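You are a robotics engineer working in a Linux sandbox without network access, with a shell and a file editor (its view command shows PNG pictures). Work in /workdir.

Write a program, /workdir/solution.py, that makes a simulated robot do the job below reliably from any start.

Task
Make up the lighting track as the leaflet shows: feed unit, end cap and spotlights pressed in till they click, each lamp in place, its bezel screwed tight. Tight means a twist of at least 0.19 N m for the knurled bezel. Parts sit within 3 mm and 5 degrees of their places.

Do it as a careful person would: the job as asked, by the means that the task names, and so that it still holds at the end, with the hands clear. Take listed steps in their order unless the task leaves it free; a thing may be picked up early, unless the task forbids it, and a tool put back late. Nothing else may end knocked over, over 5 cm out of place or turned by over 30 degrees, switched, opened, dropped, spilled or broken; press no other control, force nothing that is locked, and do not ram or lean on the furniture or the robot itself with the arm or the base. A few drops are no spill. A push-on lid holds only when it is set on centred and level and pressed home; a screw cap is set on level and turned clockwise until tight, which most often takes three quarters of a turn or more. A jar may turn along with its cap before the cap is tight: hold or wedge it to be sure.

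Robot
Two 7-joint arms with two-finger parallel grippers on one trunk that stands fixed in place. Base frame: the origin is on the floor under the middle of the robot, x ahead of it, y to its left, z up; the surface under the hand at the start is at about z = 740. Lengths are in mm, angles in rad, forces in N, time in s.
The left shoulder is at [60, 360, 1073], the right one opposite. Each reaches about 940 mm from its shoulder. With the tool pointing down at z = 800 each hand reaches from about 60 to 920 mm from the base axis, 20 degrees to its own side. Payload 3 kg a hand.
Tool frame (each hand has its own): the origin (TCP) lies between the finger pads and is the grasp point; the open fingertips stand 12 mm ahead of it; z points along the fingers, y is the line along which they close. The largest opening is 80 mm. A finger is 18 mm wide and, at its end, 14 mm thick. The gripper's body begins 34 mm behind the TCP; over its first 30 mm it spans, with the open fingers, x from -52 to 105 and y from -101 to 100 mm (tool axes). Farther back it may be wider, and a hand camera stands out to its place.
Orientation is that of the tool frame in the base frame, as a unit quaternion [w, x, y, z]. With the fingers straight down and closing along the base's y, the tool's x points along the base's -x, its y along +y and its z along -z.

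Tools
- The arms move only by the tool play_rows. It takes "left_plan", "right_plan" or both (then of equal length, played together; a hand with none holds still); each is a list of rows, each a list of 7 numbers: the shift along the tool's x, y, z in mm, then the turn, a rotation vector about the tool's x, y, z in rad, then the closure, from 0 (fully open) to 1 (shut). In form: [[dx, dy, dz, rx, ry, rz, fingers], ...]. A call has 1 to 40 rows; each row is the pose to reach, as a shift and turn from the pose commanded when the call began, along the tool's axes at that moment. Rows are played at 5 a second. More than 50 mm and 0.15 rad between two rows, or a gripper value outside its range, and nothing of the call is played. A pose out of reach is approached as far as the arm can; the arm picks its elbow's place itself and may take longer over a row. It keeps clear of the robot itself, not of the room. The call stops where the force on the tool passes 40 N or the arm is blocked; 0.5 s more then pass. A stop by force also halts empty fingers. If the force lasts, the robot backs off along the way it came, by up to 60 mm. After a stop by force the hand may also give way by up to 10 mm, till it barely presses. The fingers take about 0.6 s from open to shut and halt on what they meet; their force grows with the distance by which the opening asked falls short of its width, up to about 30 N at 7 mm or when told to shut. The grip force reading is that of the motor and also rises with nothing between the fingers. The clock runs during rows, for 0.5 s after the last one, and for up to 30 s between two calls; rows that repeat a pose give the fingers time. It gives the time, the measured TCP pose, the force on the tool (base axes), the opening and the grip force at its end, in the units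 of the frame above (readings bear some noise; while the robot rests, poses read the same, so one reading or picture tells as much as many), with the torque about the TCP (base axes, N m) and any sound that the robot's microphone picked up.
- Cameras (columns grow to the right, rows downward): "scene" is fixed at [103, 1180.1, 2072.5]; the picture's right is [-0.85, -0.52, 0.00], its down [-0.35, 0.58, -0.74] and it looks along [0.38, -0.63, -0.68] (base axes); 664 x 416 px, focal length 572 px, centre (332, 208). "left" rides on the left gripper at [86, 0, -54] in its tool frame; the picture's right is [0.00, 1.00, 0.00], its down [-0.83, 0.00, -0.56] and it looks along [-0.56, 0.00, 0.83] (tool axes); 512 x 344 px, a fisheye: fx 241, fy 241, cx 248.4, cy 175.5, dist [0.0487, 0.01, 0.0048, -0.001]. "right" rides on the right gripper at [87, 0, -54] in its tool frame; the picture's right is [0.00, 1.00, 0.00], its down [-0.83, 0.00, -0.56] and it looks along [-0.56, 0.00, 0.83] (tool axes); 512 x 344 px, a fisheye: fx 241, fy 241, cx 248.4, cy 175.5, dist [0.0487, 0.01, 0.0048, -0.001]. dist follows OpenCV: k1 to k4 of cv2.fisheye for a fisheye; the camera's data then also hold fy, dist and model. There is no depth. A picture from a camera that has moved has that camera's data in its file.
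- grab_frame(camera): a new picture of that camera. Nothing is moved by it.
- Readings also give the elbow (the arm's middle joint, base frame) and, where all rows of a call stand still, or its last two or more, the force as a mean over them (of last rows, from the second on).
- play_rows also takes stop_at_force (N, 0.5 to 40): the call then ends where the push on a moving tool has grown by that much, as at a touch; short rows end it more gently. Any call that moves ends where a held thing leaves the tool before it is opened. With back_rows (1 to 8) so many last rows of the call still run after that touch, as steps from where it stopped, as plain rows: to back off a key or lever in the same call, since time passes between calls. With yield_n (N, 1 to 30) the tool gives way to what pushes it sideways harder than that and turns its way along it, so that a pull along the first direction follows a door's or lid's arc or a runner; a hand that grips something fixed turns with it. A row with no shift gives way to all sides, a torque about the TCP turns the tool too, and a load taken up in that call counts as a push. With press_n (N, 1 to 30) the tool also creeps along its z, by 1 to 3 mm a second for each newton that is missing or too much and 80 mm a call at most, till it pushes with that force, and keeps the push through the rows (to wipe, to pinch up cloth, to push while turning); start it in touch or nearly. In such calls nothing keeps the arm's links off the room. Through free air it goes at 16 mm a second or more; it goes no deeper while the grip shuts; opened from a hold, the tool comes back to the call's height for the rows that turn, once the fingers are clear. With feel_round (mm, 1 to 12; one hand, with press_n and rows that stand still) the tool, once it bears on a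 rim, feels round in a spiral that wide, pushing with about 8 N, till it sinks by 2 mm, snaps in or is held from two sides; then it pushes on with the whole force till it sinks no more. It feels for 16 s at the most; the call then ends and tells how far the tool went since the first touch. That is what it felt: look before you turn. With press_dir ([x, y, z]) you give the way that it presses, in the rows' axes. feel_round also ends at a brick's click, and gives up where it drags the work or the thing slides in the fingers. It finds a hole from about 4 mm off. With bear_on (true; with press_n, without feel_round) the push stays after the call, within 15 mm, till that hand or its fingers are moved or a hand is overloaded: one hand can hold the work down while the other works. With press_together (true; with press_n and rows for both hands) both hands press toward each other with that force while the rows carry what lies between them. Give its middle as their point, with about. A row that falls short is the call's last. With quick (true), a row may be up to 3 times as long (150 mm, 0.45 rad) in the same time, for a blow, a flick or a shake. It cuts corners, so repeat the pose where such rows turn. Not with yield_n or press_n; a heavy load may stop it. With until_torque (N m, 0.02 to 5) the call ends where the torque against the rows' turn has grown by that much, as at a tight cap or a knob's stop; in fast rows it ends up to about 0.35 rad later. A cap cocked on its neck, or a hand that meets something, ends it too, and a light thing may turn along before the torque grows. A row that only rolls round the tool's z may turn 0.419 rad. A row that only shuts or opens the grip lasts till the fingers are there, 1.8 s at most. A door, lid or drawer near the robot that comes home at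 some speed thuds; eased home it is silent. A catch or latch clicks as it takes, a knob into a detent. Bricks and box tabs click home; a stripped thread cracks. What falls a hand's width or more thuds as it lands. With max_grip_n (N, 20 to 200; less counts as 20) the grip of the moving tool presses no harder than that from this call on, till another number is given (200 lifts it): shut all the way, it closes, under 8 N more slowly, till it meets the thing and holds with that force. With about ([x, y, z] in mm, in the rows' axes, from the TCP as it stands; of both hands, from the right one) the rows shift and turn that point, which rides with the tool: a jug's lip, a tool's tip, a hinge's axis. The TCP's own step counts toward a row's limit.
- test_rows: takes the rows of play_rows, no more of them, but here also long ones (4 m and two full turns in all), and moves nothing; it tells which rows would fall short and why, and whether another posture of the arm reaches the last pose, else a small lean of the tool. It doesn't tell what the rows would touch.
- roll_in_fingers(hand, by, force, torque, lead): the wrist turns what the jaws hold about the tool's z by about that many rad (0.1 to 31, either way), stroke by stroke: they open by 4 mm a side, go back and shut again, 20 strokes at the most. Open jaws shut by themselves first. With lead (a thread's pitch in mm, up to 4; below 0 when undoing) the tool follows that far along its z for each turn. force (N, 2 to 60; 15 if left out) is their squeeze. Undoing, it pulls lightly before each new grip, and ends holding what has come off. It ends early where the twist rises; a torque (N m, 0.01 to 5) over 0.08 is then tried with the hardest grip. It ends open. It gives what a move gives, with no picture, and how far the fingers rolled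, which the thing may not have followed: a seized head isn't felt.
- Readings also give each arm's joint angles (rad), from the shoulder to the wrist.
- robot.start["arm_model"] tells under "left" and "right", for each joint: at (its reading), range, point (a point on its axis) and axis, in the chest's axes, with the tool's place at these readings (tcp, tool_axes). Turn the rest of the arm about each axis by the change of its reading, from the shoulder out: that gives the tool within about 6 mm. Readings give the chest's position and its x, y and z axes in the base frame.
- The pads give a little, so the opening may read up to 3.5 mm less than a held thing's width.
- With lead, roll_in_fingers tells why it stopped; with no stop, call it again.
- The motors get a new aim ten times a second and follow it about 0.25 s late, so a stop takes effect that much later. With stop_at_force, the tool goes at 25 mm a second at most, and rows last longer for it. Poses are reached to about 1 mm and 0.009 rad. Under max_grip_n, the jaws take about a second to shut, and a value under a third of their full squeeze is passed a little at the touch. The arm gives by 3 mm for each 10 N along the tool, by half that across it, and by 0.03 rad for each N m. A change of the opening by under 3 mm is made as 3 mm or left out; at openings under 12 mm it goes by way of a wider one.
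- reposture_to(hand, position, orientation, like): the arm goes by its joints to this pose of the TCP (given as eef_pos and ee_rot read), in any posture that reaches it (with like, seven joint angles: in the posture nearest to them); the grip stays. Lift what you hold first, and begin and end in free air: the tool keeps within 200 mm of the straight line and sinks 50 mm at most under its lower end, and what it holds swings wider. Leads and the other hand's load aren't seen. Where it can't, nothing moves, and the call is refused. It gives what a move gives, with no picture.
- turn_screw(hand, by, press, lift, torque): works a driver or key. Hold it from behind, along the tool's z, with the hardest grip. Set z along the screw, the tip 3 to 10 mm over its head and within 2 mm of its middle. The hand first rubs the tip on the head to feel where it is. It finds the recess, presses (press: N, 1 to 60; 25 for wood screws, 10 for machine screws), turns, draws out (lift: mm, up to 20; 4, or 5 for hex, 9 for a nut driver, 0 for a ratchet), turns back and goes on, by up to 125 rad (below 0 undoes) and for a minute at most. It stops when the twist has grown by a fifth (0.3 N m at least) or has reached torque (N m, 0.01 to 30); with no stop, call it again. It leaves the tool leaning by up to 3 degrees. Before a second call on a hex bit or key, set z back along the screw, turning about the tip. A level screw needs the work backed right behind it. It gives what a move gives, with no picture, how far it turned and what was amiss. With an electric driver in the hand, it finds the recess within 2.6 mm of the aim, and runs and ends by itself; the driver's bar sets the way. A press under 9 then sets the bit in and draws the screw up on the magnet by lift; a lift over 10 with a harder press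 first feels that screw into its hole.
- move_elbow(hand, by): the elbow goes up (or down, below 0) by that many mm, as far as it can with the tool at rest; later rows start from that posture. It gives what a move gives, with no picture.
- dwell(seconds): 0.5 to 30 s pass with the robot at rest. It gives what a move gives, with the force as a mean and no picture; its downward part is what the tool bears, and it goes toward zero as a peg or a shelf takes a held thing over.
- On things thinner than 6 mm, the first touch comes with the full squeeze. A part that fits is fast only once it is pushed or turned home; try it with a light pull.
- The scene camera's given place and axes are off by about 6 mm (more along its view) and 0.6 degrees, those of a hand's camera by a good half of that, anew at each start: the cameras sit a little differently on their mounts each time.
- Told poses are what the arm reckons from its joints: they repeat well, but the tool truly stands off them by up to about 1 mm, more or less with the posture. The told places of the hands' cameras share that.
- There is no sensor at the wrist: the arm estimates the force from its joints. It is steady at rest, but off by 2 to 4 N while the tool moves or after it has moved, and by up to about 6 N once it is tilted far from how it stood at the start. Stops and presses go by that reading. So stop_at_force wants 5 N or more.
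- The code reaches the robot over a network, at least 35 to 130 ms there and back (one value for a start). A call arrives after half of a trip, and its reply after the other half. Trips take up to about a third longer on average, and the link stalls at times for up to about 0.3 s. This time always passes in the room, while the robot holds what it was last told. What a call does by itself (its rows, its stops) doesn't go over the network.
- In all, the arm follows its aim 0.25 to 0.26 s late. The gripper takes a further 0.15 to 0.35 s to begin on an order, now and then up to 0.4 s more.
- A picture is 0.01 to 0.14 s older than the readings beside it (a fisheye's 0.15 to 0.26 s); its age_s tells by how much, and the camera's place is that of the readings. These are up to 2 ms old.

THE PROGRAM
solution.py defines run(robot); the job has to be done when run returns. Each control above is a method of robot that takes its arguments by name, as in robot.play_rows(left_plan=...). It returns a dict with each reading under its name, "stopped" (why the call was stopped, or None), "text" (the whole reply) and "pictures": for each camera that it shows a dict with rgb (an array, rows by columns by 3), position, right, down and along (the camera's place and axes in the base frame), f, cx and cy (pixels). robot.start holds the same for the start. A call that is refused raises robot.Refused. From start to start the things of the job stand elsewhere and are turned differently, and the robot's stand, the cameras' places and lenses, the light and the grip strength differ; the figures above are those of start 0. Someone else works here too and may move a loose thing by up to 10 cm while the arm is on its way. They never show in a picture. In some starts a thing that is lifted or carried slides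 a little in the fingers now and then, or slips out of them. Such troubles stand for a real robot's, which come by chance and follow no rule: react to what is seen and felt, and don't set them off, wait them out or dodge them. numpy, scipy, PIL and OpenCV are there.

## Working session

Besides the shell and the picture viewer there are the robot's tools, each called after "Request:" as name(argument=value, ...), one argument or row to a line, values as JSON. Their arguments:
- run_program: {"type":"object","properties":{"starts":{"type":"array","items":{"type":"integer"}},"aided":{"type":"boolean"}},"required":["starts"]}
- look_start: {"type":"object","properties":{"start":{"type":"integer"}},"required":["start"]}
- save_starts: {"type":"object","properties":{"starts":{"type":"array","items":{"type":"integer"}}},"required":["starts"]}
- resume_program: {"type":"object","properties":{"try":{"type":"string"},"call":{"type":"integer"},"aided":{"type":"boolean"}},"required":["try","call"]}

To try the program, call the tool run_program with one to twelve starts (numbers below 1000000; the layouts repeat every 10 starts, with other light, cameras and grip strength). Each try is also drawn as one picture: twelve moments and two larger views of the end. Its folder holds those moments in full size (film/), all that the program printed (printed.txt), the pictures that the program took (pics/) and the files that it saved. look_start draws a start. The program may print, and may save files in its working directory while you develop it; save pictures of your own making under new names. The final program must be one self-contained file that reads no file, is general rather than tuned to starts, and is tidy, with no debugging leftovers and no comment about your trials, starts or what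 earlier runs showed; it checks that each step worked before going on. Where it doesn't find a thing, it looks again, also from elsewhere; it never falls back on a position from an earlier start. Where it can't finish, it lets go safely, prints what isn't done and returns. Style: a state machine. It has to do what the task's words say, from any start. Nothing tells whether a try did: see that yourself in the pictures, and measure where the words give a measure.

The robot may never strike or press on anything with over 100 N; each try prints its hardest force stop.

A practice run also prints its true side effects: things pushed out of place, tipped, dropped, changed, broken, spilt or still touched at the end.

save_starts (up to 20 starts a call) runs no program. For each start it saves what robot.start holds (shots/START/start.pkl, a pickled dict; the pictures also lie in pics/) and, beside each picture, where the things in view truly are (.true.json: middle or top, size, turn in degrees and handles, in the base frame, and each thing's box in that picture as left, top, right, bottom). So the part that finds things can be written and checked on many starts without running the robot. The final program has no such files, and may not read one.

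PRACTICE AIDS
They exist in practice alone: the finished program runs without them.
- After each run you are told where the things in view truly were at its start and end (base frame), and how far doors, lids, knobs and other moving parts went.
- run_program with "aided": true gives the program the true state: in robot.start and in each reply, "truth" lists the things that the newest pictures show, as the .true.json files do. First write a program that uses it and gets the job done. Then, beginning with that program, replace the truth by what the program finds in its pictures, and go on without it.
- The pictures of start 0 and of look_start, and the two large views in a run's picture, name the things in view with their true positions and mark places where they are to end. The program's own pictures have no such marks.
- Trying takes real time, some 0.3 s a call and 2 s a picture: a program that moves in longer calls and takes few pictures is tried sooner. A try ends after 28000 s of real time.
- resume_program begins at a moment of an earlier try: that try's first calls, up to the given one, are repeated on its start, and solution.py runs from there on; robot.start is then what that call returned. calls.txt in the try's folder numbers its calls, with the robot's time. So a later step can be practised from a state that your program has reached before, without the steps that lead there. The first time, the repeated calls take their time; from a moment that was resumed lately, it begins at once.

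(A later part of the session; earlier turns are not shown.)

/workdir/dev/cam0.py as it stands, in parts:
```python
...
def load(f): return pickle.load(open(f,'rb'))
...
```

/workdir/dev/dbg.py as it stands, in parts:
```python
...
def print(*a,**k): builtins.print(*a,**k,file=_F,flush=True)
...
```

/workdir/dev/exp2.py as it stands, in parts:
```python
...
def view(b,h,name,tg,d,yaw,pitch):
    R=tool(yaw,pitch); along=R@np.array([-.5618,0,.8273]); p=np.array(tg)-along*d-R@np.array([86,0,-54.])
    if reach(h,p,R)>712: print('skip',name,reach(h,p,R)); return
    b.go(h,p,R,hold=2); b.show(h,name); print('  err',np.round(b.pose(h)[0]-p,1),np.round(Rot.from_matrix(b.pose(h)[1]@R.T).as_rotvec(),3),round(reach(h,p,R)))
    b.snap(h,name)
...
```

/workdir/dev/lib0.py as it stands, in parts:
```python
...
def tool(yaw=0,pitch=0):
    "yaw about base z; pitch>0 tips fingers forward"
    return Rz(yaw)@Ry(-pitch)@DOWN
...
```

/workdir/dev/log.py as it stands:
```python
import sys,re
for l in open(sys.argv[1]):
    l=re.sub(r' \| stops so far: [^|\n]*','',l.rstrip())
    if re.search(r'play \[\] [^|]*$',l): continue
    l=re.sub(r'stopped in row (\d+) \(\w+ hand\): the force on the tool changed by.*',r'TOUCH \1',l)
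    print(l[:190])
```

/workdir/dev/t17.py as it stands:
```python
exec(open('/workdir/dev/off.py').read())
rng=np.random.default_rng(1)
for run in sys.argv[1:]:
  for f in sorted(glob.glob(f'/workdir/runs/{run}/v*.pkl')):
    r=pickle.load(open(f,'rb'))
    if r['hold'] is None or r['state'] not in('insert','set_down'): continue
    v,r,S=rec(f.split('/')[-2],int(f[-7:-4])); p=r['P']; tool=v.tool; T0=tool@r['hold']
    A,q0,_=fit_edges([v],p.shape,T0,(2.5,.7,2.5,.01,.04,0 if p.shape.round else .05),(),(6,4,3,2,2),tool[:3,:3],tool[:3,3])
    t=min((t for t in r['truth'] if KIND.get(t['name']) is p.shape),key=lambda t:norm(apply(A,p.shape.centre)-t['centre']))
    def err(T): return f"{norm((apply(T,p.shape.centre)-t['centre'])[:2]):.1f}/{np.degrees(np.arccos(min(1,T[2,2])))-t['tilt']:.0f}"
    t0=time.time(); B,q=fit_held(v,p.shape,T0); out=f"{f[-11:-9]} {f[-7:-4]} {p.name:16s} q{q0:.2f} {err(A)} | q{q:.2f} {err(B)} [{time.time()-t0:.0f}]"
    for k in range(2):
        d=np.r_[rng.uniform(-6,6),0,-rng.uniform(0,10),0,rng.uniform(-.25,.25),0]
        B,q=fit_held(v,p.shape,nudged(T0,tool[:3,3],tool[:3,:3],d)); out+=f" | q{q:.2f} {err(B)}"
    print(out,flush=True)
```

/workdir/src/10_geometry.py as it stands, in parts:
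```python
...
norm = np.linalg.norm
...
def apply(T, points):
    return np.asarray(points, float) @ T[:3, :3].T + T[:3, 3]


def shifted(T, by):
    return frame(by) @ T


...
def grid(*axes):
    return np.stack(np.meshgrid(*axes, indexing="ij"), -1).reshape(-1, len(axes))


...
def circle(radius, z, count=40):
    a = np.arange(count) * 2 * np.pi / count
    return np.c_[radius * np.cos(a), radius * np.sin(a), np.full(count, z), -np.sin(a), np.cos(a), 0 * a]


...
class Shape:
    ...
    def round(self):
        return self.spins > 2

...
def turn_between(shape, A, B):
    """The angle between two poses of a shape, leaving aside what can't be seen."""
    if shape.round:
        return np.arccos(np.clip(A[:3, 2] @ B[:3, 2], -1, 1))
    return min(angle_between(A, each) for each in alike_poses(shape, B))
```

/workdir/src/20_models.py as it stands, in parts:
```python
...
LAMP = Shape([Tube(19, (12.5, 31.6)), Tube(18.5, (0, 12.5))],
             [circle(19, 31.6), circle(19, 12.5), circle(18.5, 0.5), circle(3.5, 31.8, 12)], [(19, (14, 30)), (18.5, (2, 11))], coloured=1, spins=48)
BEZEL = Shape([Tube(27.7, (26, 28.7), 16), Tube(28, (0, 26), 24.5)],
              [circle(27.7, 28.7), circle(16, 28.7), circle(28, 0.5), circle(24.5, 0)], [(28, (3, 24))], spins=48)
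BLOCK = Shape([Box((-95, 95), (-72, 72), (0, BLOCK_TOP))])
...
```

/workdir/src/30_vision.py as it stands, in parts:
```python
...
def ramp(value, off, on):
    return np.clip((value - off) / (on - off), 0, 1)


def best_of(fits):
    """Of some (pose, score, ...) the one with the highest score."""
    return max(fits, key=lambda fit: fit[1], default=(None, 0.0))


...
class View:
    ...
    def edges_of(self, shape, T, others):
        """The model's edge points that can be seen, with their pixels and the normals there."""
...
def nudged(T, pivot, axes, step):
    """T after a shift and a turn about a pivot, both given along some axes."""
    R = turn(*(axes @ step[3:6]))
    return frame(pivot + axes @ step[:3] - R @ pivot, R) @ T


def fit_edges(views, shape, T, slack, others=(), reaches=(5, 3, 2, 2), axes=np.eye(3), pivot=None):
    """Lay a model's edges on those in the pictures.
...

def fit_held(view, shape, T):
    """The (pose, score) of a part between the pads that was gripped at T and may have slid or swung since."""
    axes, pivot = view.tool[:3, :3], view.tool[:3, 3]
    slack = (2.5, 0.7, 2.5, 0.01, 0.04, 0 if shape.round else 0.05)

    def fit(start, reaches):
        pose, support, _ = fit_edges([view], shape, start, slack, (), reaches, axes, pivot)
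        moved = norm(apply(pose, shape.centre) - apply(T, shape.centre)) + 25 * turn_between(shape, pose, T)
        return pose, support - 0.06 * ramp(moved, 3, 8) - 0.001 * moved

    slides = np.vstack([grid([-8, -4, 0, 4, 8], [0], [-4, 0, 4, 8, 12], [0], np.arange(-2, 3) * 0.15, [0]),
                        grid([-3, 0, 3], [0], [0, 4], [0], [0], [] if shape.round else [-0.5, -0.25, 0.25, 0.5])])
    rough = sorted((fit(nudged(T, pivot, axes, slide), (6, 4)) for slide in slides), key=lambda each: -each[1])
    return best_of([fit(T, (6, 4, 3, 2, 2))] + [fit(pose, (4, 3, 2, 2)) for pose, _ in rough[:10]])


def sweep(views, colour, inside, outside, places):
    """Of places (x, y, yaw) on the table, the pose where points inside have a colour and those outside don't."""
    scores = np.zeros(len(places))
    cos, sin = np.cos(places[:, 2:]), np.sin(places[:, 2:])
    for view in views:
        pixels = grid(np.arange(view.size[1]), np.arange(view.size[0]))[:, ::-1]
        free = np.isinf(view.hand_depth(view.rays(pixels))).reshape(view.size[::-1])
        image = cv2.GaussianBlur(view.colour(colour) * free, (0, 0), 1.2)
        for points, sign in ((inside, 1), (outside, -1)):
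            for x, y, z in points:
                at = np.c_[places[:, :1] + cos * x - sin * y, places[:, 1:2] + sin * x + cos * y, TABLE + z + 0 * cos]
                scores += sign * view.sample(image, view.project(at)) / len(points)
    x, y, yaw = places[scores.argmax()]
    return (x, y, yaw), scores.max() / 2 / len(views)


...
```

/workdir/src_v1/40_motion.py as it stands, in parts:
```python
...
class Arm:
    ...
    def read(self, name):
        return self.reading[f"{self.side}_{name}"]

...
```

```bash
cd /workdir; python3 - <<'E'
p='src/30_vision.py'; s=open(p).read()
a=s.index('def fit_held'); b=s.index('def sweep(')
s=s[:a]+'''def fit_held(view, shape, T):
    """The (pose, score) of a part between the pads that was gripped at T and may have slid or swung since."""
    axes, pivot = view.tool[:3, :3], view.tool[:3, 3]
    slack = (2.5, 0.7, 2.5, 0.01, 0.04, 0 if shape.round else 0.05)
    expected = len(view.edges_of(shape, T, ())[0]) + 1

    def fit(start, reaches):
        pose, support, _ = fit_edges([view], shape, start, slack, (), reaches, axes, pivot)
        moved = norm(apply(pose, shape.centre) - apply(T, shape.centre)) + 25 * turn_between(shape, pose, T)
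        shown = min(1.0, len(view.edges_of(shape, pose, ())[0]) / expected)
        return pose, support * np.sqrt(shown) - 0.08 * ramp(moved, 2.5, 6) - 0.001 * moved

    slides = np.vstack([grid([-8, -4, 0, 4, 8], [0], [-4, 0, 4, 8, 12], [0], np.arange(-2, 3) * 0.15, [0]),
                        grid([-3, 0, 3], [0], [0, 4], [0], [0], [] if shape.round else [-0.5, -0.25, 0.25, 0.5])])
    rough = sorted((fit(nudged(T, pivot, axes, slide), (6, 4)) for slide in slides), key=lambda each: -each[1])
    pose, score = best_of([fit(T, (6, 4, 3, 2, 2))] + [fit(pose, (4, 3, 2, 2)) for pose, _ in rough[:10]])
    rounding = 0.3 if shape.round else 0.8          # by which the edges that face the camera stand back
    return shifted(pose, rounding * axes[:, 0]), score


'''+s[b:]
open(p,'w').write(s)
p='src/20_models.py'; s=open(p).read()
s=s.replace("[circle(27.7, 28.7), circle(16, 28.7), circle(28, 0.5), circle(24.5, 0)], [(28, (3, 24))], spins=48)","[circle(27.7, 28.7), circle(16, 28.7), circle(16, 26), circle(28, 0.5), circle(24.5, 0)],\n              [(28, (3, 24))], spins=48)")
s=s.replace("circle(3.5, 31.8, 12)], [(19, (14, 30)), (18.5, (2, 11))], coloured=1, spins=48)","circle(3.5, 31.8, 12)],\n             [(19, (14, 30)), (18.5, (2, 11))], coloured=1, spins=48)")
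open(p,'w').write(s)
E
export OMP_NUM_THREADS=1 OPENBLAS_NUM_THREADS=1; (timeout 560 python3 dev/t17.py 013_start22 014_start26 014_start28 > /tmp/a.txt 2>&1 &) ; timeout 560 python3 dev/t17.py 014_start27  '015_*' > /tmp/b.txt 2>&1; sleep 5; cat /tmp/a.txt /tmp/b.txt | grep -E "cap|bezel"
```

```text
22 017 end cap          q0.72 0.2/4 | q0.75 1.3/4 [1] | q0.66 1.7/4 | q0.66 1.4/4
22 044 gold bezel       q0.80 0.5/0 | q0.81 0.7/0 [1] | q0.71 0.6/0 | q0.65 0.6/0
22 047 black bezel      q0.75 0.9/0 | q0.75 1.0/0 [1] | q0.63 1.0/0 | q0.66 1.0/0
22 049 black bezel      q0.77 1.1/0 | q0.78 1.0/0 [1] | q0.71 1.0/0 | q0.69 1.0/0
22 050 black bezel      q0.76 0.5/0 | q0.77 0.4/0 [1] | q0.63 0.3/0 | q0.70 0.4/0
22 053 white bezel      q0.75 0.3/1 | q0.78 0.5/1 [1] | q0.67 0.5/1 | q0.69 0.4/1
22 055 white bezel      q0.73 0.5/0 | q0.74 0.4/1 [1] | q0.64 0.4/0 | q0.64 0.4/0
26 036 end cap          q0.72 0.6/1 | q0.76 0.5/2 [1] | q0.63 0.6/2 | q0.70 0.5/4
26 039 gold bezel       q0.85 0.4/0 | q0.85 0.4/0 [1] | q0.72 0.5/0 | q0.77 0.4/0
26 091 gold bezel       q0.70 0.9/1 | q0.73 0.6/1 [1] | q0.64 0.6/1 | q0.69 0.6/1
28 025 end cap          q0.66 0.9/1 | q0.69 0.7/1 [1] | q0.55 0.8/1 | q0.53 1.0/2
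28 051 gold bezel       q0.84 0.6/1 | q0.84 0.2/1 [1] | q0.70 0.3/1 | q0.76 0.2/1
28 056 white bezel      q0.76 1.0/1 | q0.76 0.5/1 [1] | q0.67 0.7/1 | q0.71 0.5/1
28 058 white bezel      q0.71 0.6/0 | q0.72 0.3/0 [1] | q0.66 0.3/0 | q0.63 0.3/0
28 064 black bezel      q0.75 1.5/-0 | q0.73 1.7/-0 [1] | q0.59 1.7/-0 | q0.65 1.7/-0
28 066 black bezel      q0.69 1.6/-0 | q0.70 1.4/-0 [1] | q0.61 1.4/-0 | q0.57 1.4/-0
27 018 end cap          q0.87 1.3/0 | q0.87 0.9/1 [1] | q0.77 0.8/1 | q0.79 0.9/1
27 041 gold bezel       q0.83 1.6/1 | q0.82 1.5/1 [1] | q0.72 1.5/1 | q0.72 1.8/1
27 044 black bezel      q0.74 1.4/0 | q0.77 1.4/0 [1] | q0.75 1.4/1 | q0.68 1.4/0
27 046 black bezel      q0.77 1.3/2 | q0.77 1.5/2 [1] | q0.68 1.5/1 | q0.61 1.5/1
27 049 white bezel      q0.76 1.3/1 | q0.75 1.4/1 [1] | q0.63 1.4/1 | q0.67 1.4/1
27 051 white bezel      q0.74 1.7/-0 | q0.79 1.8/1 [1] | q0.70 1.8/1 | q0.70 1.8/1
31 017 end cap          q0.91 2.9/1 | q0.88 2.5/1 [1] | q0.84 2.5/1 | q0.88 14.5/22
37 017 end cap          q0.73 1.5/0 | q0.75 1.2/3 [1] | q0.62 1.1/3 | q0.81 6.3/27
37 018 end cap          q0.77 2.0/1 | q0.81 1.5/3 [1] | q0.87 5.9/27 | q0.81 1.4/3
37 019 end cap          q0.90 2.2/1 | q0.90 1.9/1 [1] | q0.75 2.0/1 | q0.77 2.0/1
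37 020 end cap          q0.78 1.9/1 | q0.86 5.9/26 [1] | q0.85 5.9/26 | q0.91 5.8/26
37 022 end cap          q0.73 1.8/1 | q0.78 6.0/26 [1] | q0.76 5.9/26 | q0.74 6.0/26
40 017 end cap          q0.80 1.9/1 | q0.78 1.5/1 [1] | q0.74 2.5/1 | q0.67 1.5/1
40 020 gold bezel       q0.89 1.2/0 | q0.90 1.4/0 [1] | q0.81 1.4/0 | q0.82 1.4/0
```

```bash
cd /workdir; python3 - <<'E'
p='src/30_vision.py'; s=open(p).read()
s=s.replace('''    expected = len(view.edges_of(shape, T, ())[0]) + 1

''','''
    def amount_shown(pose):
        return 1 + len(np.unique(view.edges_of(shape, pose, ())[1] // 8, axis=0))

''')
s=s.replace('''        shown = min(1.0, len(view.edges_of(shape, pose, ())[0]) / expected)
        return pose, support * np.sqrt(shown) -''','''        shown = ramp(amount_shown(pose) / expected, 0.1, 0.85)
        return pose, support * shown -''')
s=s.replace('''    slides = np.vstack([grid([-8''','''    expected = amount_shown(T)
    slides = np.vstack([grid([-8''')
open(p,'w').write(s)
E
export OMP_NUM_THREADS=1 OPENBLAS_NUM_THREADS=1; (timeout 560 python3 dev/t17.py 013_start22 014_start26 014_start28 > /tmp/a.txt 2>&1 &) ; timeout 560 python3 dev/t17.py 014_start27  '015_*' > /tmp/b.txt 2>&1; sleep 5; cat /tmp/a.txt /tmp/b.txt | grep -E "cap|feed"; cat /tmp/a.txt /tmp/b.txt | grep -vE "cap|feed" | grep -E " [3-9]\.[0-9]/|/[3-9]|/[0-9][0-9]"
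```

```text
22 014 feed unit        q0.76 0.8/2 | q0.74 0.2/2 [1] | q0.65 0.3/2 | q0.66 0.3/2
22 017 end cap          q0.72 0.2/4 | q0.75 1.3/4 [1] | q0.70 1.7/4 | q0.68 1.4/4
26 036 end cap          q0.72 0.6/1 | q0.79 0.5/2 [1] | q0.70 0.6/2 | q0.71 0.6/2
28 025 end cap          q0.66 0.9/1 | q0.70 0.7/1 [1] | q0.59 0.8/1 | q0.59 1.0/2
27 014 feed unit        q0.74 1.1/1 | q0.77 0.6/1 [1] | q0.69 0.6/1 | q0.68 0.6/1
27 018 end cap          q0.87 1.3/0 | q0.88 0.9/1 [1] | q0.80 0.8/1 | q0.79 0.9/1
31 014 feed unit        q0.69 1.1/0 | q0.74 0.6/1 [1] | q0.64 0.3/1 | q0.65 0.3/1
31 017 end cap          q0.91 2.9/1 | q0.93 2.3/1 [1] | q0.88 2.5/1 | q0.86 2.7/2
37 014 feed unit        q0.76 1.1/0 | q0.77 0.5/0 [1] | q0.77 0.5/1 | q0.69 0.5/1
37 017 end cap          q0.73 1.5/0 | q0.77 1.2/3 [1] | q0.65 0.6/5 | q0.70 1.2/3
37 018 end cap          q0.77 2.0/1 | q0.83 1.5/3 [1] | q0.74 1.5/3 | q0.81 1.4/3
37 019 end cap          q0.90 2.2/1 | q0.90 2.2/2 [1] | q0.80 2.0/1 | q0.81 2.0/1
37 020 end cap          q0.78 1.9/1 | q0.82 1.4/4 [1] | q0.73 1.3/4 | q0.74 1.3/4
37 022 end cap          q0.73 1.8/1 | q0.74 1.7/1 [1] | q0.66 1.9/1 | q0.66 1.7/1
40 014 feed unit        q0.73 0.8/1 | q0.75 1.0/2 [1] | q0.67 1.0/2 | q0.67 1.0/2
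40 017 end cap          q0.80 1.9/1 | q0.81 1.5/1 [1] | q0.74 2.5/1 | q0.72 1.6/1
41 014 feed unit        q0.72 0.4/-0 | q0.78 0.8/0 [1] | q0.69 1.3/0 | q0.69 1.1/0
41 015 feed unit        q0.50 1.0/3 | q0.72 1.7/2 [1] | q0.49 1.9/3 | q0.72 1.7/2
41 016 feed unit        q0.45 1.5/2 | q0.67 1.9/1 [1] | q0.64 1.7/1 | q0.47 1.0/1
41 017 feed unit        q0.40 1.6/2 | q0.66 2.7/0 [1] | q0.40 1.3/-0 | q0.55 1.4/13
41 018 feed unit        q0.42 2.0/4 | q0.68 2.7/0 [1] | q0.39 1.9/12 | q0.70 2.7/0
41 019 feed unit        q0.41 3.1/3 | q0.69 1.9/0 [1] | q0.69 2.0/0 | q0.44 2.4/14
40 020 gold bezel       q0.89 1.2/0 | q0.90 1.4/0 [1] | q0.81 1.4/0 | q0.82 1.0/4
```

```bash
cd /workdir; python3 - <<'E'
p='src/30_vision.py'; s=open(p).read()
a=s.index('def fit_held'); b=s.index('def sweep(')
s=s[:a]+'''def fit_held(view, shape, T):
    """The (pose, score) of a part between the pads that was gripped at T and may have slid or swung since."""
    axes, pivot = view.tool[:3, :3], view.tool[:3, 3]

    def amount_shown(pose):
        return 1 + len(np.unique(view.edges_of(shape, pose, ())[1] // 8, axis=0))

    def fit(start, reaches, slid=True):
        slack = np.array((2.5, 0.7, 2.5, 0.01, 0.04, 0.05) if slid else (1.0, 0.5, 1.0, 0.005, 0.008, 0.02))
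        slack[5] *= not shape.round
        pose, support, _ = fit_edges([view], shape, start, slack, (), reaches, axes, pivot)
        moved = norm(apply(pose, shape.centre) - apply(T, shape.centre)) + 25 * turn_between(shape, pose, T)
        return pose, support * ramp(amount_shown(pose) / expected, 0.1, 0.85) - slid * (0.08 + 0.001 * moved)

    expected = amount_shown(T)
    slides = np.vstack([grid([-8, -4, 0, 4, 8], [0], [-4, 0, 4, 8, 12], [0], np.arange(-2, 3) * 0.15, [0]),
                        grid([-3, 0, 3], [0], [0, 4], [0], [0], [] if shape.round else [-0.5, -0.25, 0.25, 0.5])])
    rough = sorted((fit(nudged(T, pivot, axes, slide), (6, 4)) for slide in slides), key=lambda each: -each[1])
    pose, score = best_of([fit(T, (6, 4, 3, 2, 2, 2), False)] + [fit(pose, (4, 3, 2, 2)) for pose, _ in rough[:10]])
    rounding = 0.3 if shape.round else 0.7          # by which the edges that face the camera stand back
    return shifted(pose, rounding * axes[:, 0]), score


'''+s[b:]
open(p,'w').write(s)
E
export OMP_NUM_THREADS=1 OPENBLAS_NUM_THREADS=1; (timeout 560 python3 dev/t17.py 013_start22 014_start26 014_start28 > /tmp/a.txt 2>&1 &) ; timeout 560 python3 dev/t17.py 014_start27  '015_*' > /tmp/b.txt 2>&1; sleep 5; cat /tmp/a.txt /tmp/b.txt | grep -E "cap|feed" | cut -c1-60; cat /tmp/a.txt /tmp/b.txt | grep -vE "cap|feed" | grep -E " [3-9]\.[0-9]/|/[3-9]|/[0-9][0-9]"
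sed -e 's/^    A,q0,_=fit_edges.*/    A,q0=fit_held(v,p.shape,T0)/' -e '$d' dev/t18.py > /tmp/q.py; python3 /tmp/q.py
```

```text
22 014 feed unit        q0.76 0.8/2 | q0.66 0.3/2 [1] | q0.6
22 017 end cap          q0.72 0.2/4 | q0.69 1.4/4 [1] | q0.6
26 036 end cap          q0.72 0.6/1 | q0.71 0.6/2 [1] | q0.7
28 025 end cap          q0.66 0.9/1 | q0.62 0.8/1 [1] | q0.5
27 014 feed unit        q0.74 1.1/1 | q0.75 0.6/1 [1] | q0.6
27 018 end cap          q0.87 1.3/0 | q0.81 0.8/0 [1] | q0.8
31 014 feed unit        q0.69 1.1/0 | q0.67 0.5/0 [1] | q0.6
31 017 end cap          q0.91 2.9/1 | q0.86 2.5/1 [1] | q0.8
37 014 feed unit        q0.76 1.1/0 | q0.75 0.6/-0 [1] | q0.
37 017 end cap          q0.73 1.5/0 | q0.71 0.4/0 [1] | q0.6
37 018 end cap          q0.77 2.0/1 | q0.75 1.5/3 [1] | q0.7
37 019 end cap          q0.90 2.2/1 | q0.89 1.9/1 [1] | q0.8
37 020 end cap          q0.78 1.9/1 | q0.77 1.5/1 [1] | q0.7
37 022 end cap          q0.73 1.8/1 | q0.73 1.0/0 [1] | q0.6
40 014 feed unit        q0.73 0.8/1 | q0.71 0.8/0 [1] | q0.6
40 017 end cap          q0.80 1.9/1 | q0.78 1.2/0 [1] | q0.7
41 014 feed unit        q0.72 0.4/-0 | q0.71 1.3/-0 [1] | q0
41 015 feed unit        q0.50 1.0/3 | q0.72 1.6/2 [1] | q0.4
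41 016 feed unit        q0.45 1.5/2 | q0.67 1.9/1 [1] | q0.6
41 017 feed unit        q0.40 1.6/2 | q0.66 2.6/0 [1] | q0.4
41 018 feed unit        q0.42 2.0/4 | q0.68 2.6/0 [1] | q0.3
41 019 feed unit        q0.41 3.1/3 | q0.69 1.8/0 [1] | q0.6
40 020 gold bezel       q0.89 1.2/0 | q0.90 1.3/0 [1] | q0.81 1.4/0 | q0.87 1.0/6
unit 7
 mean [-0.77 -0.15 -0.66 -0.06 -0.68 -0.21 -0.57 -0.13]
 std  [0.41 0.85 0.45 0.68 0.43 0.82 0.43 0.58]
 max  [1.23 1.2  1.22 1.21 1.59 1.71 1.26 0.94]
cap 7
 mean [-0.49 -0.67 -0.57 -0.19 -0.23 -0.61 -0.32 -0.13]
 std  [0.6  0.88 0.24 0.84 0.71 1.09 0.6  0.35]
 max  [1.58 2.44 0.88 1.2  1.5  3.17 1.14 0.57]
spotlight 19
 mean [-0.91  0.06 -0.8   0.12 -0.4  -0.12 -0.29 -0.06]
 std  [0.74 0.65 0.55 0.58 0.79 0.57 0.59 0.47]
 max  [2.84 1.87 1.76 1.06 2.24 1.37 1.14 0.92]
lamp 10
 mean [ 0.24 -0.01  0.19  0.01  0.06  0.18  0.    0.2 ]
 std  [0.67 0.67 0.51 0.82 0.52 0.54 0.35 0.26]
 max  [1.89 1.18 1.33 1.31 1.12 0.92 0.57 0.63]
bezel 10
 mean [ 0.47  0.07  0.45 -0.02  0.21  0.29  0.19  0.2 ]
 std  [0.82 0.74 0.49 0.71 0.77 0.67 0.44 0.34]
 max  [2.16 1.27 1.49 1.47 1.56 1.07 0.9  0.97]
```

```bash
cd /workdir; grep -E "^(ok|far|roll)" runs/015_start30/log.txt | cut -c1-700; python3 - <<'E'
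import pickle,numpy as np
s=pickle.load(open('/workdir/shots/0/start.pkl','rb'))
for h in('left','right'):
    m=s['arm_model'][h]; print({k:np.round(v,3).tolist() for k,v in m.items()})
import glob
seen=set()
for f in glob.glob('/workdir/runs/*/calls.pkl'):
    for c in pickle.load(open(f,'rb')):
        st=c[4].get('stopped')
        import re
        if st: 
            k=re.sub(r'\d+','N',st)[:150]
            if k not in seen: seen.add(k); print(f[-20:],c[2],st)
E
```

```text
ok 0.63 {'stopped': None, 'text': 'every row is in reach', 'every row is in reach': '', 'truth': [{'name': 'lamp module', 'centre': [658.0, -232.0, 756.0], 'size': [38.0, 38.0, 32.0], 'yaw': -94.0, 'tilt': 0, 'foot_top_z': [740.0, 772.0]}, {'name': 'lamp module', 'centre': [677.0, -299.0, 756.0], 'size': [38.0, 38.0, 32.0], 'yaw': -120.0, 'tilt': 0, 'foot_top_z': [740.0, 772.0]}, {'name': 'lamp module', 'centre': [612.0, -39.0, 756.0], 'size': [38.0, 38.0, 32.0], 'yaw': -120.0, 'tilt': 0, 'foot_top_z': [740.0, 772.0]}, {'name': 'track feed unit', 'centre': [815.0, 389.0, 778.0], 'size': [74.0, 36.0, 64.0], 'yaw': -90.0, 'tilt': 0, 'foot_top_z': [746.0, 810.0]}, {'name': 'track end cap', 'cen
far 1.16 {'stopped': None, 'text': 'left hand would fall short: row 2, 3 (row 2: the arm is stretched; short by 141.0 mm and 0.0 rad; another posture of the arm reaches the last pose)', 'left hand would fall short': 'row 2, 3 (row 2: the arm is stretched; short by 141.0 mm and 0.0 rad; another posture of the arm reaches the last pose)', 'truth': [{'name': 'lamp module', 'centre': [658.0, -232.0, 756.0], 'size': [38.0, 38.0, 32.0], 'yaw': -94.0, 'tilt': 0, 'foot_top_z': [740.0, 772.0]}, {'name': 'lamp module', 'centre': [677.0, -299.0, 756.0], 'size': [38.0, 38.0, 32.0], 'yaw': -120.0, 'tilt': 0, 'foot_top_z':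 [740.0, 772.0]}, {'name': 'lamp module', 'centre': [612.0, -39.0, 756.0], 'size': [
roll 0.48 {'stopped': None, 'text': 'every row is in reach', 'every row is in reach': '', 'truth': [{'name': 'lamp module', 'centre': [658.0, -232.0, 756.0], 'size': [38.0, 38.0, 32.0], 'yaw': -94.0, 'tilt': 0, 'foot_top_z': [740.0, 772.0]}, {'name': 'lamp module', 'centre': [677.0, -299.0, 756.0], 'size': [38.0, 38.0, 32.0], 'yaw': -120.0, 'tilt': 0, 'foot_top_z': [740.0, 772.0]}, {'name': 'lamp module', 'centre': [612.0, -39.0, 756.0], 'size': [38.0, 38.0, 32.0], 'yaw': -120.0, 'tilt': 0, 'foot_top_z': [740.0, 772.0]}, {'name': 'track feed unit', 'centre': [815.0, 389.0, 778.0], 'size': [74.0, 36.0, 64.0], 'yaw': -90.0, 'tilt': 0, 'foot_top_z': [746.0, 810.0]}, {'name': 'track end cap', 'c
roll- 0.27 {'stopped': None, 'text': 'every row is in reach', 'every row is in reach': '', 'truth': [{'name': 'lamp module', 'centre': [658.0, -232.0, 756.0], 'size': [38.0, 38.0, 32.0], 'yaw': -94.0, 'tilt': 0, 'foot_top_z': [740.0, 772.0]}, {'name': 'lamp module', 'centre': [677.0, -299.0, 756.0], 'size': [38.0, 38.0, 32.0], 'yaw': -120.0, 'tilt': 0, 'foot_top_z': [740.0, 772.0]}, {'name': 'lamp module', 'centre': [612.0, -39.0, 756.0], 'size': [38.0, 38.0, 32.0], 'yaw': -120.0, 'tilt': 0, 'foot_top_z': [740.0, 772.0]}, {'name': 'track feed unit', 'centre': [815.0, 389.0, 778.0], 'size': [74.0, 36.0, 64.0], 'yaw': -90.0, 'tilt': 0, 'foot_top_z': [746.0, 810.0]}, {'name': 'track end cap', 'Traceback (most recent call last):
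  File "<stdin>", line 4, in <module>
    return _wrapfunc(a, 'round', decimals=decimals, out=out)
    return _wrapit(obj, method, *args, **kwds)
    result = getattr(arr, method)(*args, **kwds)
numpy._core._exceptions._UFuncOutputCastingError: Cannot cast ufunc 'multiply' output from dtype('float64') to dtype('bool') with casting rule 'same_kind'
```

```bash
cd /workdir; python3 - <<'E'
import pickle,numpy as np
s=pickle.load(open('/workdir/shots/0/start.pkl','rb'))
for h in('left',):
    m=s['arm_model'][h]; print(m)
import glob,re
seen=set()
for f in glob.glob('/workdir/runs/*/calls.pkl'):
    for c in pickle.load(open(f,'rb')):
        st=c[4].get('stopped')
        if st: 
            k=re.sub(r'\d+','N',st)[:150].replace('left hand','').replace('right hand','')
            if k not in seen: seen.add(k); print(f[-20:],c[2],st)
E
grep -h "roll " runs/014_start27/printed.txt | grep '#' | cut -c1-420 | head -3; grep -B3 -A6 "left the tool" runs/014_start26/printed.txt runs/015_start3[68]/log.txt | cut -c1-260 | head -60
```

```text
{'at': [0.185, 0.19565, 0.08011, 1.83783, -0.01728, 1.10951, 0.26983], 'range': [[-2.86234, 2.86234], [-1.72788, 1.72788], [-2.86234, 2.86234], [0.10472, 3.03687], [-2.86234, 2.86234], [-0.57596, 3.12414], [-3.64774, 2.07694]], 'point': [[60.0, 360.0, 0.0], [60.0, 360.0, 0.0], [120.4, 348.7, 310.0], [198.4, 327.4, 294.0], [565.4, 226.8, 196.7], [565.4, 226.8, 196.7], [650.1, 203.2, 89.6]], 'axis': [[0.0, 0.0, -1.0], [0.1839, 0.9829, 0.0], [-0.191, 0.0357, -0.9809], [0.2605, 0.9654, -0.0155], [-0.8625, 0.2399, 0.4457], [0.2679, 0.9634, -0.0001], [0.0006, -0.0001, 1.0]], 'slides': [False, False, False, False, False, False, False], 'tcp': [650.1, 203.2, -10.4], 'tool_axes': [[-1.0, 0.0014, 0.0006], [0.0014, 1.0, 0.0001], [-0.0006, 0.0001, -1.0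]]}
15_start36/calls.pkl play_rows stopped in row 16 (left hand): the held thing left the tool; the commanded pose is now the measured one
15_start37/calls.pkl play_rows stopped in row 14 (left hand): the force on the tool changed by as much as was asked; the commanded pose now lies on the row's line, as far along as the tool got
15_start40/calls.pkl play_rows stopped in row 13 (right hand): the force on the tool changed by as much as was asked; the commanded pose now lies on the row's line, as far along as the tool got
14_start27/calls.pkl roll_in_fingers the twist at the wrist rose to the torque asked for
    #171 r roll [16.0, 30.0, 0.45, 1.5] z880.6 F[-1.6, -0.1, -2.1] Mz0.04 w70.6 g0.1 | fingers rolled: 11.641 | strokes: 6 | stopped: the twist at the wrist rose to the torque asked for
    #201 l roll [16.0, 30.0, 0.45, 1.5] z886.2 F[-1.1, -1.3, 0.1] Mz-0.07 w69.5 g0.0 | fingers rolled: 11.03 | strokes: 6 | stopped: the twist at the wrist rose to the torque asked for
    #233 l roll [16.0, 30.0, 0.45, 1.5] z886.7 F[-2.0, -1.4, 0.4] Mz0.0 w68.7 g0.0 | fingers rolled: 11.048 | strokes: 6 | stopped: the twist at the wrist rose to the torque asked for
runs/014_start26/printed.txt-    #77 l play [8.0] z805.1 F[1.9, -0.3, 4.3] Mz0.04 w34.6 g0.1
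runs/014_start26/printed.txt-    width 18.6 force 43.8 hold[ 3.7 -0.  43.6]
runs/014_start26/printed.txt-  carry #78
runs/014_start26/printed.txt:    #80 l play [] z875.3 F[0.2, 1.7, 2.2] Mz0.15 w0.0 g34.1 | heard: thud | stopped in row 15 (left hand): the held thing left the tool; the commanded pose is now the measured one
runs/014_start26/printed.txt:feed unit: the left arm was stopped (stopped in row 15 (left hand): the held thing left the tool; the commanded pose is now the measured one)
runs/014_start26/printed.txt-  recover #80
runs/014_start26/printed.txt-  search #82
runs/014_start26/printed.txt-    find feed unit v24 False  
runs/014_start26/printed.txt-    find feed unit v25 False  
runs/014_start26/printed.txt-    find feed unit v26 False  
runs/014_start26/printed.txt-    find feed unit v27 False  
--
runs/014_start26/printed.txt-    #140 l play [8.0] z842.6 F[0.2, -0.7, 1.1] Mz0.1 w68.0 g0.1
runs/014_start26/printed.txt-    width 51.3 force 43.6 hold[ 0.1 -0.3 81.5]
runs/014_start26/printed.txt-  carry #141
runs/014_start26/printed.txt:    #142 l play [] z972.8 F[-0.6, -0.3, 0.7] Mz0.13 w0.0 g21.9 | heard: thud | stopped in row 9 (left hand): the held thing left the tool; the commanded pose is now the measured one
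runs/014_start26/printed.txt:black spotlight: the left arm was stopped (stopped in row 9 (left hand): the held thing left the tool; the commanded pose is now the measured one)
runs/014_start26/printed.txt-  recover #142
runs/014_start26/printed.txt-  search #143
runs/014_start26/printed.txt-    find black spotlight v41 False  
runs/014_start26/printed.txt-    find black spotlight v42 False  
runs/014_start26/printed.txt-    find black spotlight v43 False  
runs/014_start26/printed.txt-    find black spotlight v44 False  
--
runs/015_start36/log.txt-  grip #83
runs/015_start36/log.txt-    #85 l play [8.0] z842.0 F[1.3, -0.4, 0.7] Mz0.13 w67.7 g0.1
runs/015_start36/log.txt-    width 51.0 force 32.7 hold[-0.1 -0.5 81. ]
runs/015_start36/log.txt:    #87 l play [] z897.6 F[0.6, -1.2, 1.0] Mz0.01 w0.0 g0.0 | stopped in row 16 (left hand): the held thing left the tool; the commanded pose is now the measured one
runs/015_start36/log.txt-NATURAL
runs/015_start36/log.txt-DROP gold spotlight from [709.9 286.3 897.6] to [563. 313. 766.] tilt 90 yaw -88.0 foot [731.0, 801.0] views 31
runs/015_start36/log.txt-APPROACH white spotlight #101 t249.5 left seat at[620.1 679.  760.7] c0.12 z81 w52.0 tilt0.00 roll-0.0
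runs/015_start36/log.txt-    judge white spotlight v37 q0.79 d[ 0.3 -1.1  0.1] err[ 0.4 -0.1 -1.2] yaw-2.6 tilt0.0/0
runs/015_start36/log.txt-  grip #103
runs/015_start36/log.txt-    #105 l play [8.0] z841.7 F[2.4, -0.4, 0.1] Mz0.01 w68.0 g0.1
--
runs/015_start38/log.txt-  grip #157
runs/015_start38/log.txt-    #159 r play [8.0] z765.7 F[-0.1, -1.7, 1.3] Mz0.24 w53.9 g0.0
runs/015_start38/log.txt-    width 36.8 force 43.6 hold[-0.   0.1 26.7]
runs/015_start38/log.txt:    #161 r play [] z820.6 F[-0.2, -1.9, 1.1] Mz0.19 w27.0 g0.0 | stopped in row 4 (right hand): the held thing left the tool; the commanded pose is now the measured one
runs/015_start38/log.txt-NATURAL
runs/015_start38/log.txt-DROP orange lamp from [ 679.9 -197.5  820.6] to [ 683. -193.  756.] tilt 0 yaw -71.0 foot [740.0, 772.0] views 57
runs/015_start38/log.txt-APPROACH pink lamp #175 t405.9 right [ 560. -120.] at[ 657.4 -276.7  739.5] c1.60 z26 w38.0 tilt0.00 roll-0.0
runs/015_start38/log.txt-    judge pink lamp v63 q0.92 d[-0.3 -0.3  0.1] err[-0.9  1.  -0.6] tilt0.0/0
runs/015_start38/log.txt-  grip #177
runs/015_start38/log.txt-    #179 r play [8.0] z765.8 F[-1.2, -1.0, 1.2] Mz0.36 w53.9 g0.1
```

```bash
cd /workdir; for f in runs/013_start22 runs/014_start27 runs/014_start28 runs/014_start26; do echo $f; python3 dev/log.py $f/printed.txt | grep -B2 -A6 "^  screw" | grep -v -E "^--|check #" | cut -c1-150; done | head -90
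```

```text
runs/013_start22
    #249 r play [6.0] z889.0 F[-1.2, 1.2, 1.4] Mz-0.08 w55.4 g38.4| TOUCH 15
    #250 r play [6.0] z889.0 F[-0.9, 0.8, 0.7] Mz-0.05 w55.4 g37.7| TOUCH 4
  screw #250
    #251 r play [6] z888.6 F[0.1, 3.0, 5.2] Mz-0.02 w55.4 g38.1
    #254 r roll [16.0, 30.0, 0.45, 1.5] z883.0 F[-3.0, 1.1, 0.2] Mz-0.14 w69.6 g0.0| fingers rolled: 11.537 | strokes: 7 | stopped: the twist at the w
    fit check v45 q0.86 d[-0.4 -0.   0.4] rot[-0.3  0.   0. ] err[-0.5  0.2 -0.7] tilt0.4/0
APPROACH black bezel #257 t632.4 right [ 600. -140.] at[ 817.6 -285.1  740. ] c1.63 z18 w56.0 tilt0.00 roll-0.6
    judge black bezel v46 q0.77 d[-0.9 -0.1  0.2] err[-1.3 -0.2  0.5] tilt0.0/0
    #294 l play [6.0] z889.4 F[-0.6, -0.9, -1.0] Mz0.08 w55.4 g38.3| TOUCH 16
    #295 l play [6.0] z889.4 F[-0.3, -1.1, -1.0] Mz0.12 w55.4 g38.0| TOUCH 3
  screw #295
    #296 l play [6] z889.1 F[0.0, -1.2, 4.9] Mz-0.01 w55.4 g37.5
    #299 l roll [16.0, 30.0, 0.45, 1.5] z884.4 F[-0.9, 0.0, 0.5] Mz-0.26 w69.9 g0.0| fingers rolled: 11.711 | strokes: 6 | stopped: the twist at the w
    fit check v51 q0.91 d[-0.8  0.4  1. ] rot[0.2 0.1 0. ] err[-0.   0.7 -0.4] tilt0.2/0
APPROACH white bezel #302 t777.0 right [ 620. -160.] at[ 806.  -197.5  739.9] c1.60 z18 w56.0 tilt0.00 roll0.0
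    judge white bezel v52 q0.86 d[ 0.3  0.4 -0.1] err[-0.7 -0.   0.2] tilt0.0/0
    #330 l play [6.0] z897.9 F[-0.8, -0.1, 0.4] Mz0.12 w54.8 g38.0| TOUCH 11
    #331 l play [6.0] z897.5 F[-1.0, 0.9, 0.1] Mz0.05 w54.5 g38.5| TOUCH 3
  screw #331
    #332 l play [6] z889.1 F[-2.4, 3.2, 5.3] Mz0.03 w54.5 g37.7
    #335 l roll [16.0, 30.0, 0.45, 1.5] z885.3 F[0.2, 1.0, 2.4] Mz-0.04 w69.9 g0.1| fingers rolled: 12.27 | strokes: 6 | stopped: the twist at the wri
    fit check v56 q0.97 d[-0.1 -0.3  0. ] rot[ 0.1 -0.  -0. ] err[-0.2  0.3 -0.3] tilt0.3/0
  inspect #338
  finish #338
runs/014_start27
    #166 r play [6.0] z889.0 F[-1.9, 0.9, -0.6] Mz0.23 w55.4 g34.4 | TOUCH 14
    #167 r play [6.0] z889.0 F[-2.1, 0.9, 0.3] Mz0.21 w55.4 g34.1 | TOUCH 3
  screw #167
    #168 r play [6] z888.7 F[-2.2, 2.7, 4.9] Mz0.16 w55.4 g33.7
    #171 r roll [16.0, 30.0, 0.45, 1.5] z880.6 F[-1.6, -0.1, -2.1] Mz0.04 w70.6 g0.1 | fingers rolled: 11.641 | strokes: 6 | stopped: the twist at the
    fit check v42 q0.83 d[-0.5  0.1  1.1] rot[-0.2  0.1  0. ] err[-1.3  1.6 -0.2] tilt0.5/0
APPROACH black bezel #174 t476.5 right [ 600. -140.] at[ 798.8 -312.6  739.4] c1.53 z18 w56.0 tilt0.00 roll0.1
    judge black bezel v43 q0.78 d[-0.7  1.6  0.4] err[-0.8  1.   0.1] tilt0.0/0
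    #195 l play [6.0] z890.0 F[-0.6, -1.6, 0.6] Mz0.11 w54.4 g32.9 | TOUCH 16
    #196 l play [6.0] z890.0 F[-0.4, -1.7, 0.5] Mz0.12 w54.4 g33.3 | TOUCH 3
  screw #196
    #197 l play [6] z889.8 F[-0.6, -0.3, 4.7] Mz0.13 w54.4 g33.0
    #201 l roll [16.0, 30.0, 0.45, 1.5] z886.2 F[-1.1, -1.3, 0.1] Mz-0.07 w69.5 g0.0 | fingers rolled: 11.03 | strokes: 6 | stopped: the twist at the 
    fit check v47 q0.90 d[0.9 0.7 0.6] rot[ 0.1  0.2 -0. ] err[ 0.3  1.1 -0.4] tilt0.3/0
APPROACH white bezel #204 t592.3 right [ 620. -160.] at[ 756.6 -212.   739.8] c1.61 z18 w56.0 tilt0.00 roll-0.1
    judge white bezel v48 q0.80 d[-0.7 -0.3  0.3] err[-1.2  0.7  0.5] tilt0.0/0
    #227 l play [6.0] z889.1 F[0.3, -2.1, 0.4] Mz0.0 w54.0 g33.6 | TOUCH 16
    #228 l play [6.0] z889.1 F[-0.2, -2.0, 0.7] Mz-0.02 w54.0 g33.2 | TOUCH 4
  screw #228
    #229 l play [6] z888.7 F[-0.3, 0.1, 7.0] Mz-0.06 w54.0 g33.1
    #233 l roll [16.0, 30.0, 0.45, 1.5] z886.7 F[-2.0, -1.4, 0.4] Mz0.0 w68.7 g0.0 | fingers rolled: 11.048 | strokes: 6 | stopped: the twist at the w
    fit check v52 q0.83 d[ 1.  -0.1  0. ] rot[ 0.1  0.2 -0. ] err[ 0.1  0.5 -0.6] tilt0.2/0
  inspect #236
  finish #236
runs/014_start28
    #230 r play [6.0] z888.3 F[0.0, 1.0, 0.8] Mz-0.01 w54.3 g30.0 | TOUCH 15
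    #231 r play [6.0] z888.3 F[0.3, 1.6, 0.2] Mz0.01 w54.3 g30.2 | TOUCH 5
  screw #231
    #232 r play [6] z887.8 F[-2.2, -0.9, 6.2] Mz0.35 w54.3 g29.7
    #237 r roll [16.0, 30.0, 0.45, 1.5] z884.7 F[0.2, 0.0, -0.6] Mz0.13 w68.4 g0.1 | fingers rolled: 11.362 | strokes: 6 | stopped: the twist at the w
    fit check v52 q0.88 d[ 0.1  0.3 -0.4] rot[-0.3  0.  -0. ] err[-0.   0.6 -1.8] tilt0.4/0
APPROACH white bezel #240 t640.3 right [ 620. -160.] at[ 798.  -220.8  739. ] c1.60 z18 w56.0 tilt0.00 roll-0.1
    judge white bezel v53 q0.83 d[ 0.6 -0.5 -0.3] err[ 0.6  0.7 -1. ] tilt0.0/0
    #271 l play [6.0] z889.2 F[-0.2, -0.2, 1.6] Mz0.25 w55.5 g30.3 | TOUCH 15
    #272 l play [6.0] z889.2 F[-1.1, 0.4, 1.7] Mz0.23 w55.5 g30.8 | TOUCH 4
  screw #272
    #273 l play [6] z888.9 F[-2.9, 1.2, 5.3] Mz0.22 w55.5 g29.9
    #276 l roll [16.0, 30.0, 0.45, 1.5] z883.8 F[0.1, -0.8, 0.7] Mz0.14 w69.9 g0.1 | fingers rolled: 11.048 | strokes: 6 | stopped: the twist at the w
    fit check v59 q0.81 d[-0.3  0.2  0.7] rot[0.  0.1 0. ] err[-0.3 -0.6 -0.2] tilt0.1/0
APPROACH black bezel #279 t774.2 right [560.  20.] at[ 911.8 -150.7  738.2] c4.64 z23 w56.0 tilt0.63 roll-3.0
    #283 r play [] z845.3 F[-0.8, 0.5, 2.0] Mz0.09 w72.6 g0.1 | right hand out of reach, approached as far as the arm can: row 10 (row 10: joint 7 at 
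    #322 l play [6.0] z889.1 F[-0.4, 0.3, 1.7] Mz0.26 w55.5 g30.1 | TOUCH 14
    #323 l play [6.0] z889.1 F[-0.6, 0.3, 2.2] Mz0.25 w55.5 g30.3 | TOUCH 3
  screw #323
    #324 l play [6] z888.7 F[0.9, -1.5, 6.5] Mz0.27 w55.5 g29.7
    #327 l roll [16.0, 30.0, 0.45, 1.5] z883.1 F[-2.4, 0.7, 0.4] Mz0.4 w69.9 g0.0 | fingers rolled: 10.681 | strokes: 6 | stopped: the twist at the wr
    fit check v67 q0.77 d[-0.2  0.6  1.1] rot[-0.  0. -0.] err[ 0.1 -0.5 -1. ] tilt0.2/0
  inspect #330
  finish #330
runs/014_start26
    #281 l play [6.0] z889.0 F[0.3, -0.2, 0.9] Mz0.06 w53.6 g43.0 | TOUCH 15
    #282 l play [6.0] z889.0 F[0.2, -0.1, 0.8] Mz0.05 w53.6 g43.0 | TOUCH 3
  screw #282
    #283 l play [6] z888.5 F[0.6, 1.6, 5.3] Mz0.08 w53.6 g43.0
    #286 l roll [16.0, 30.0, 0.45, 1.5] z884.1 F[0.2, 2.6, 0.6] Mz0.13 w68.8 g0.0 | fingers rolled: 11.432 | strokes: 7 | stopped: the twist at the wr
    fit check v92 q0.92 d[-0.4  0.2  1.1] rot[ 0.   0.2 -0. ] err[ 0.1  0.7 -0.1] tilt0.2/0
  inspect #289
  finish #289
```

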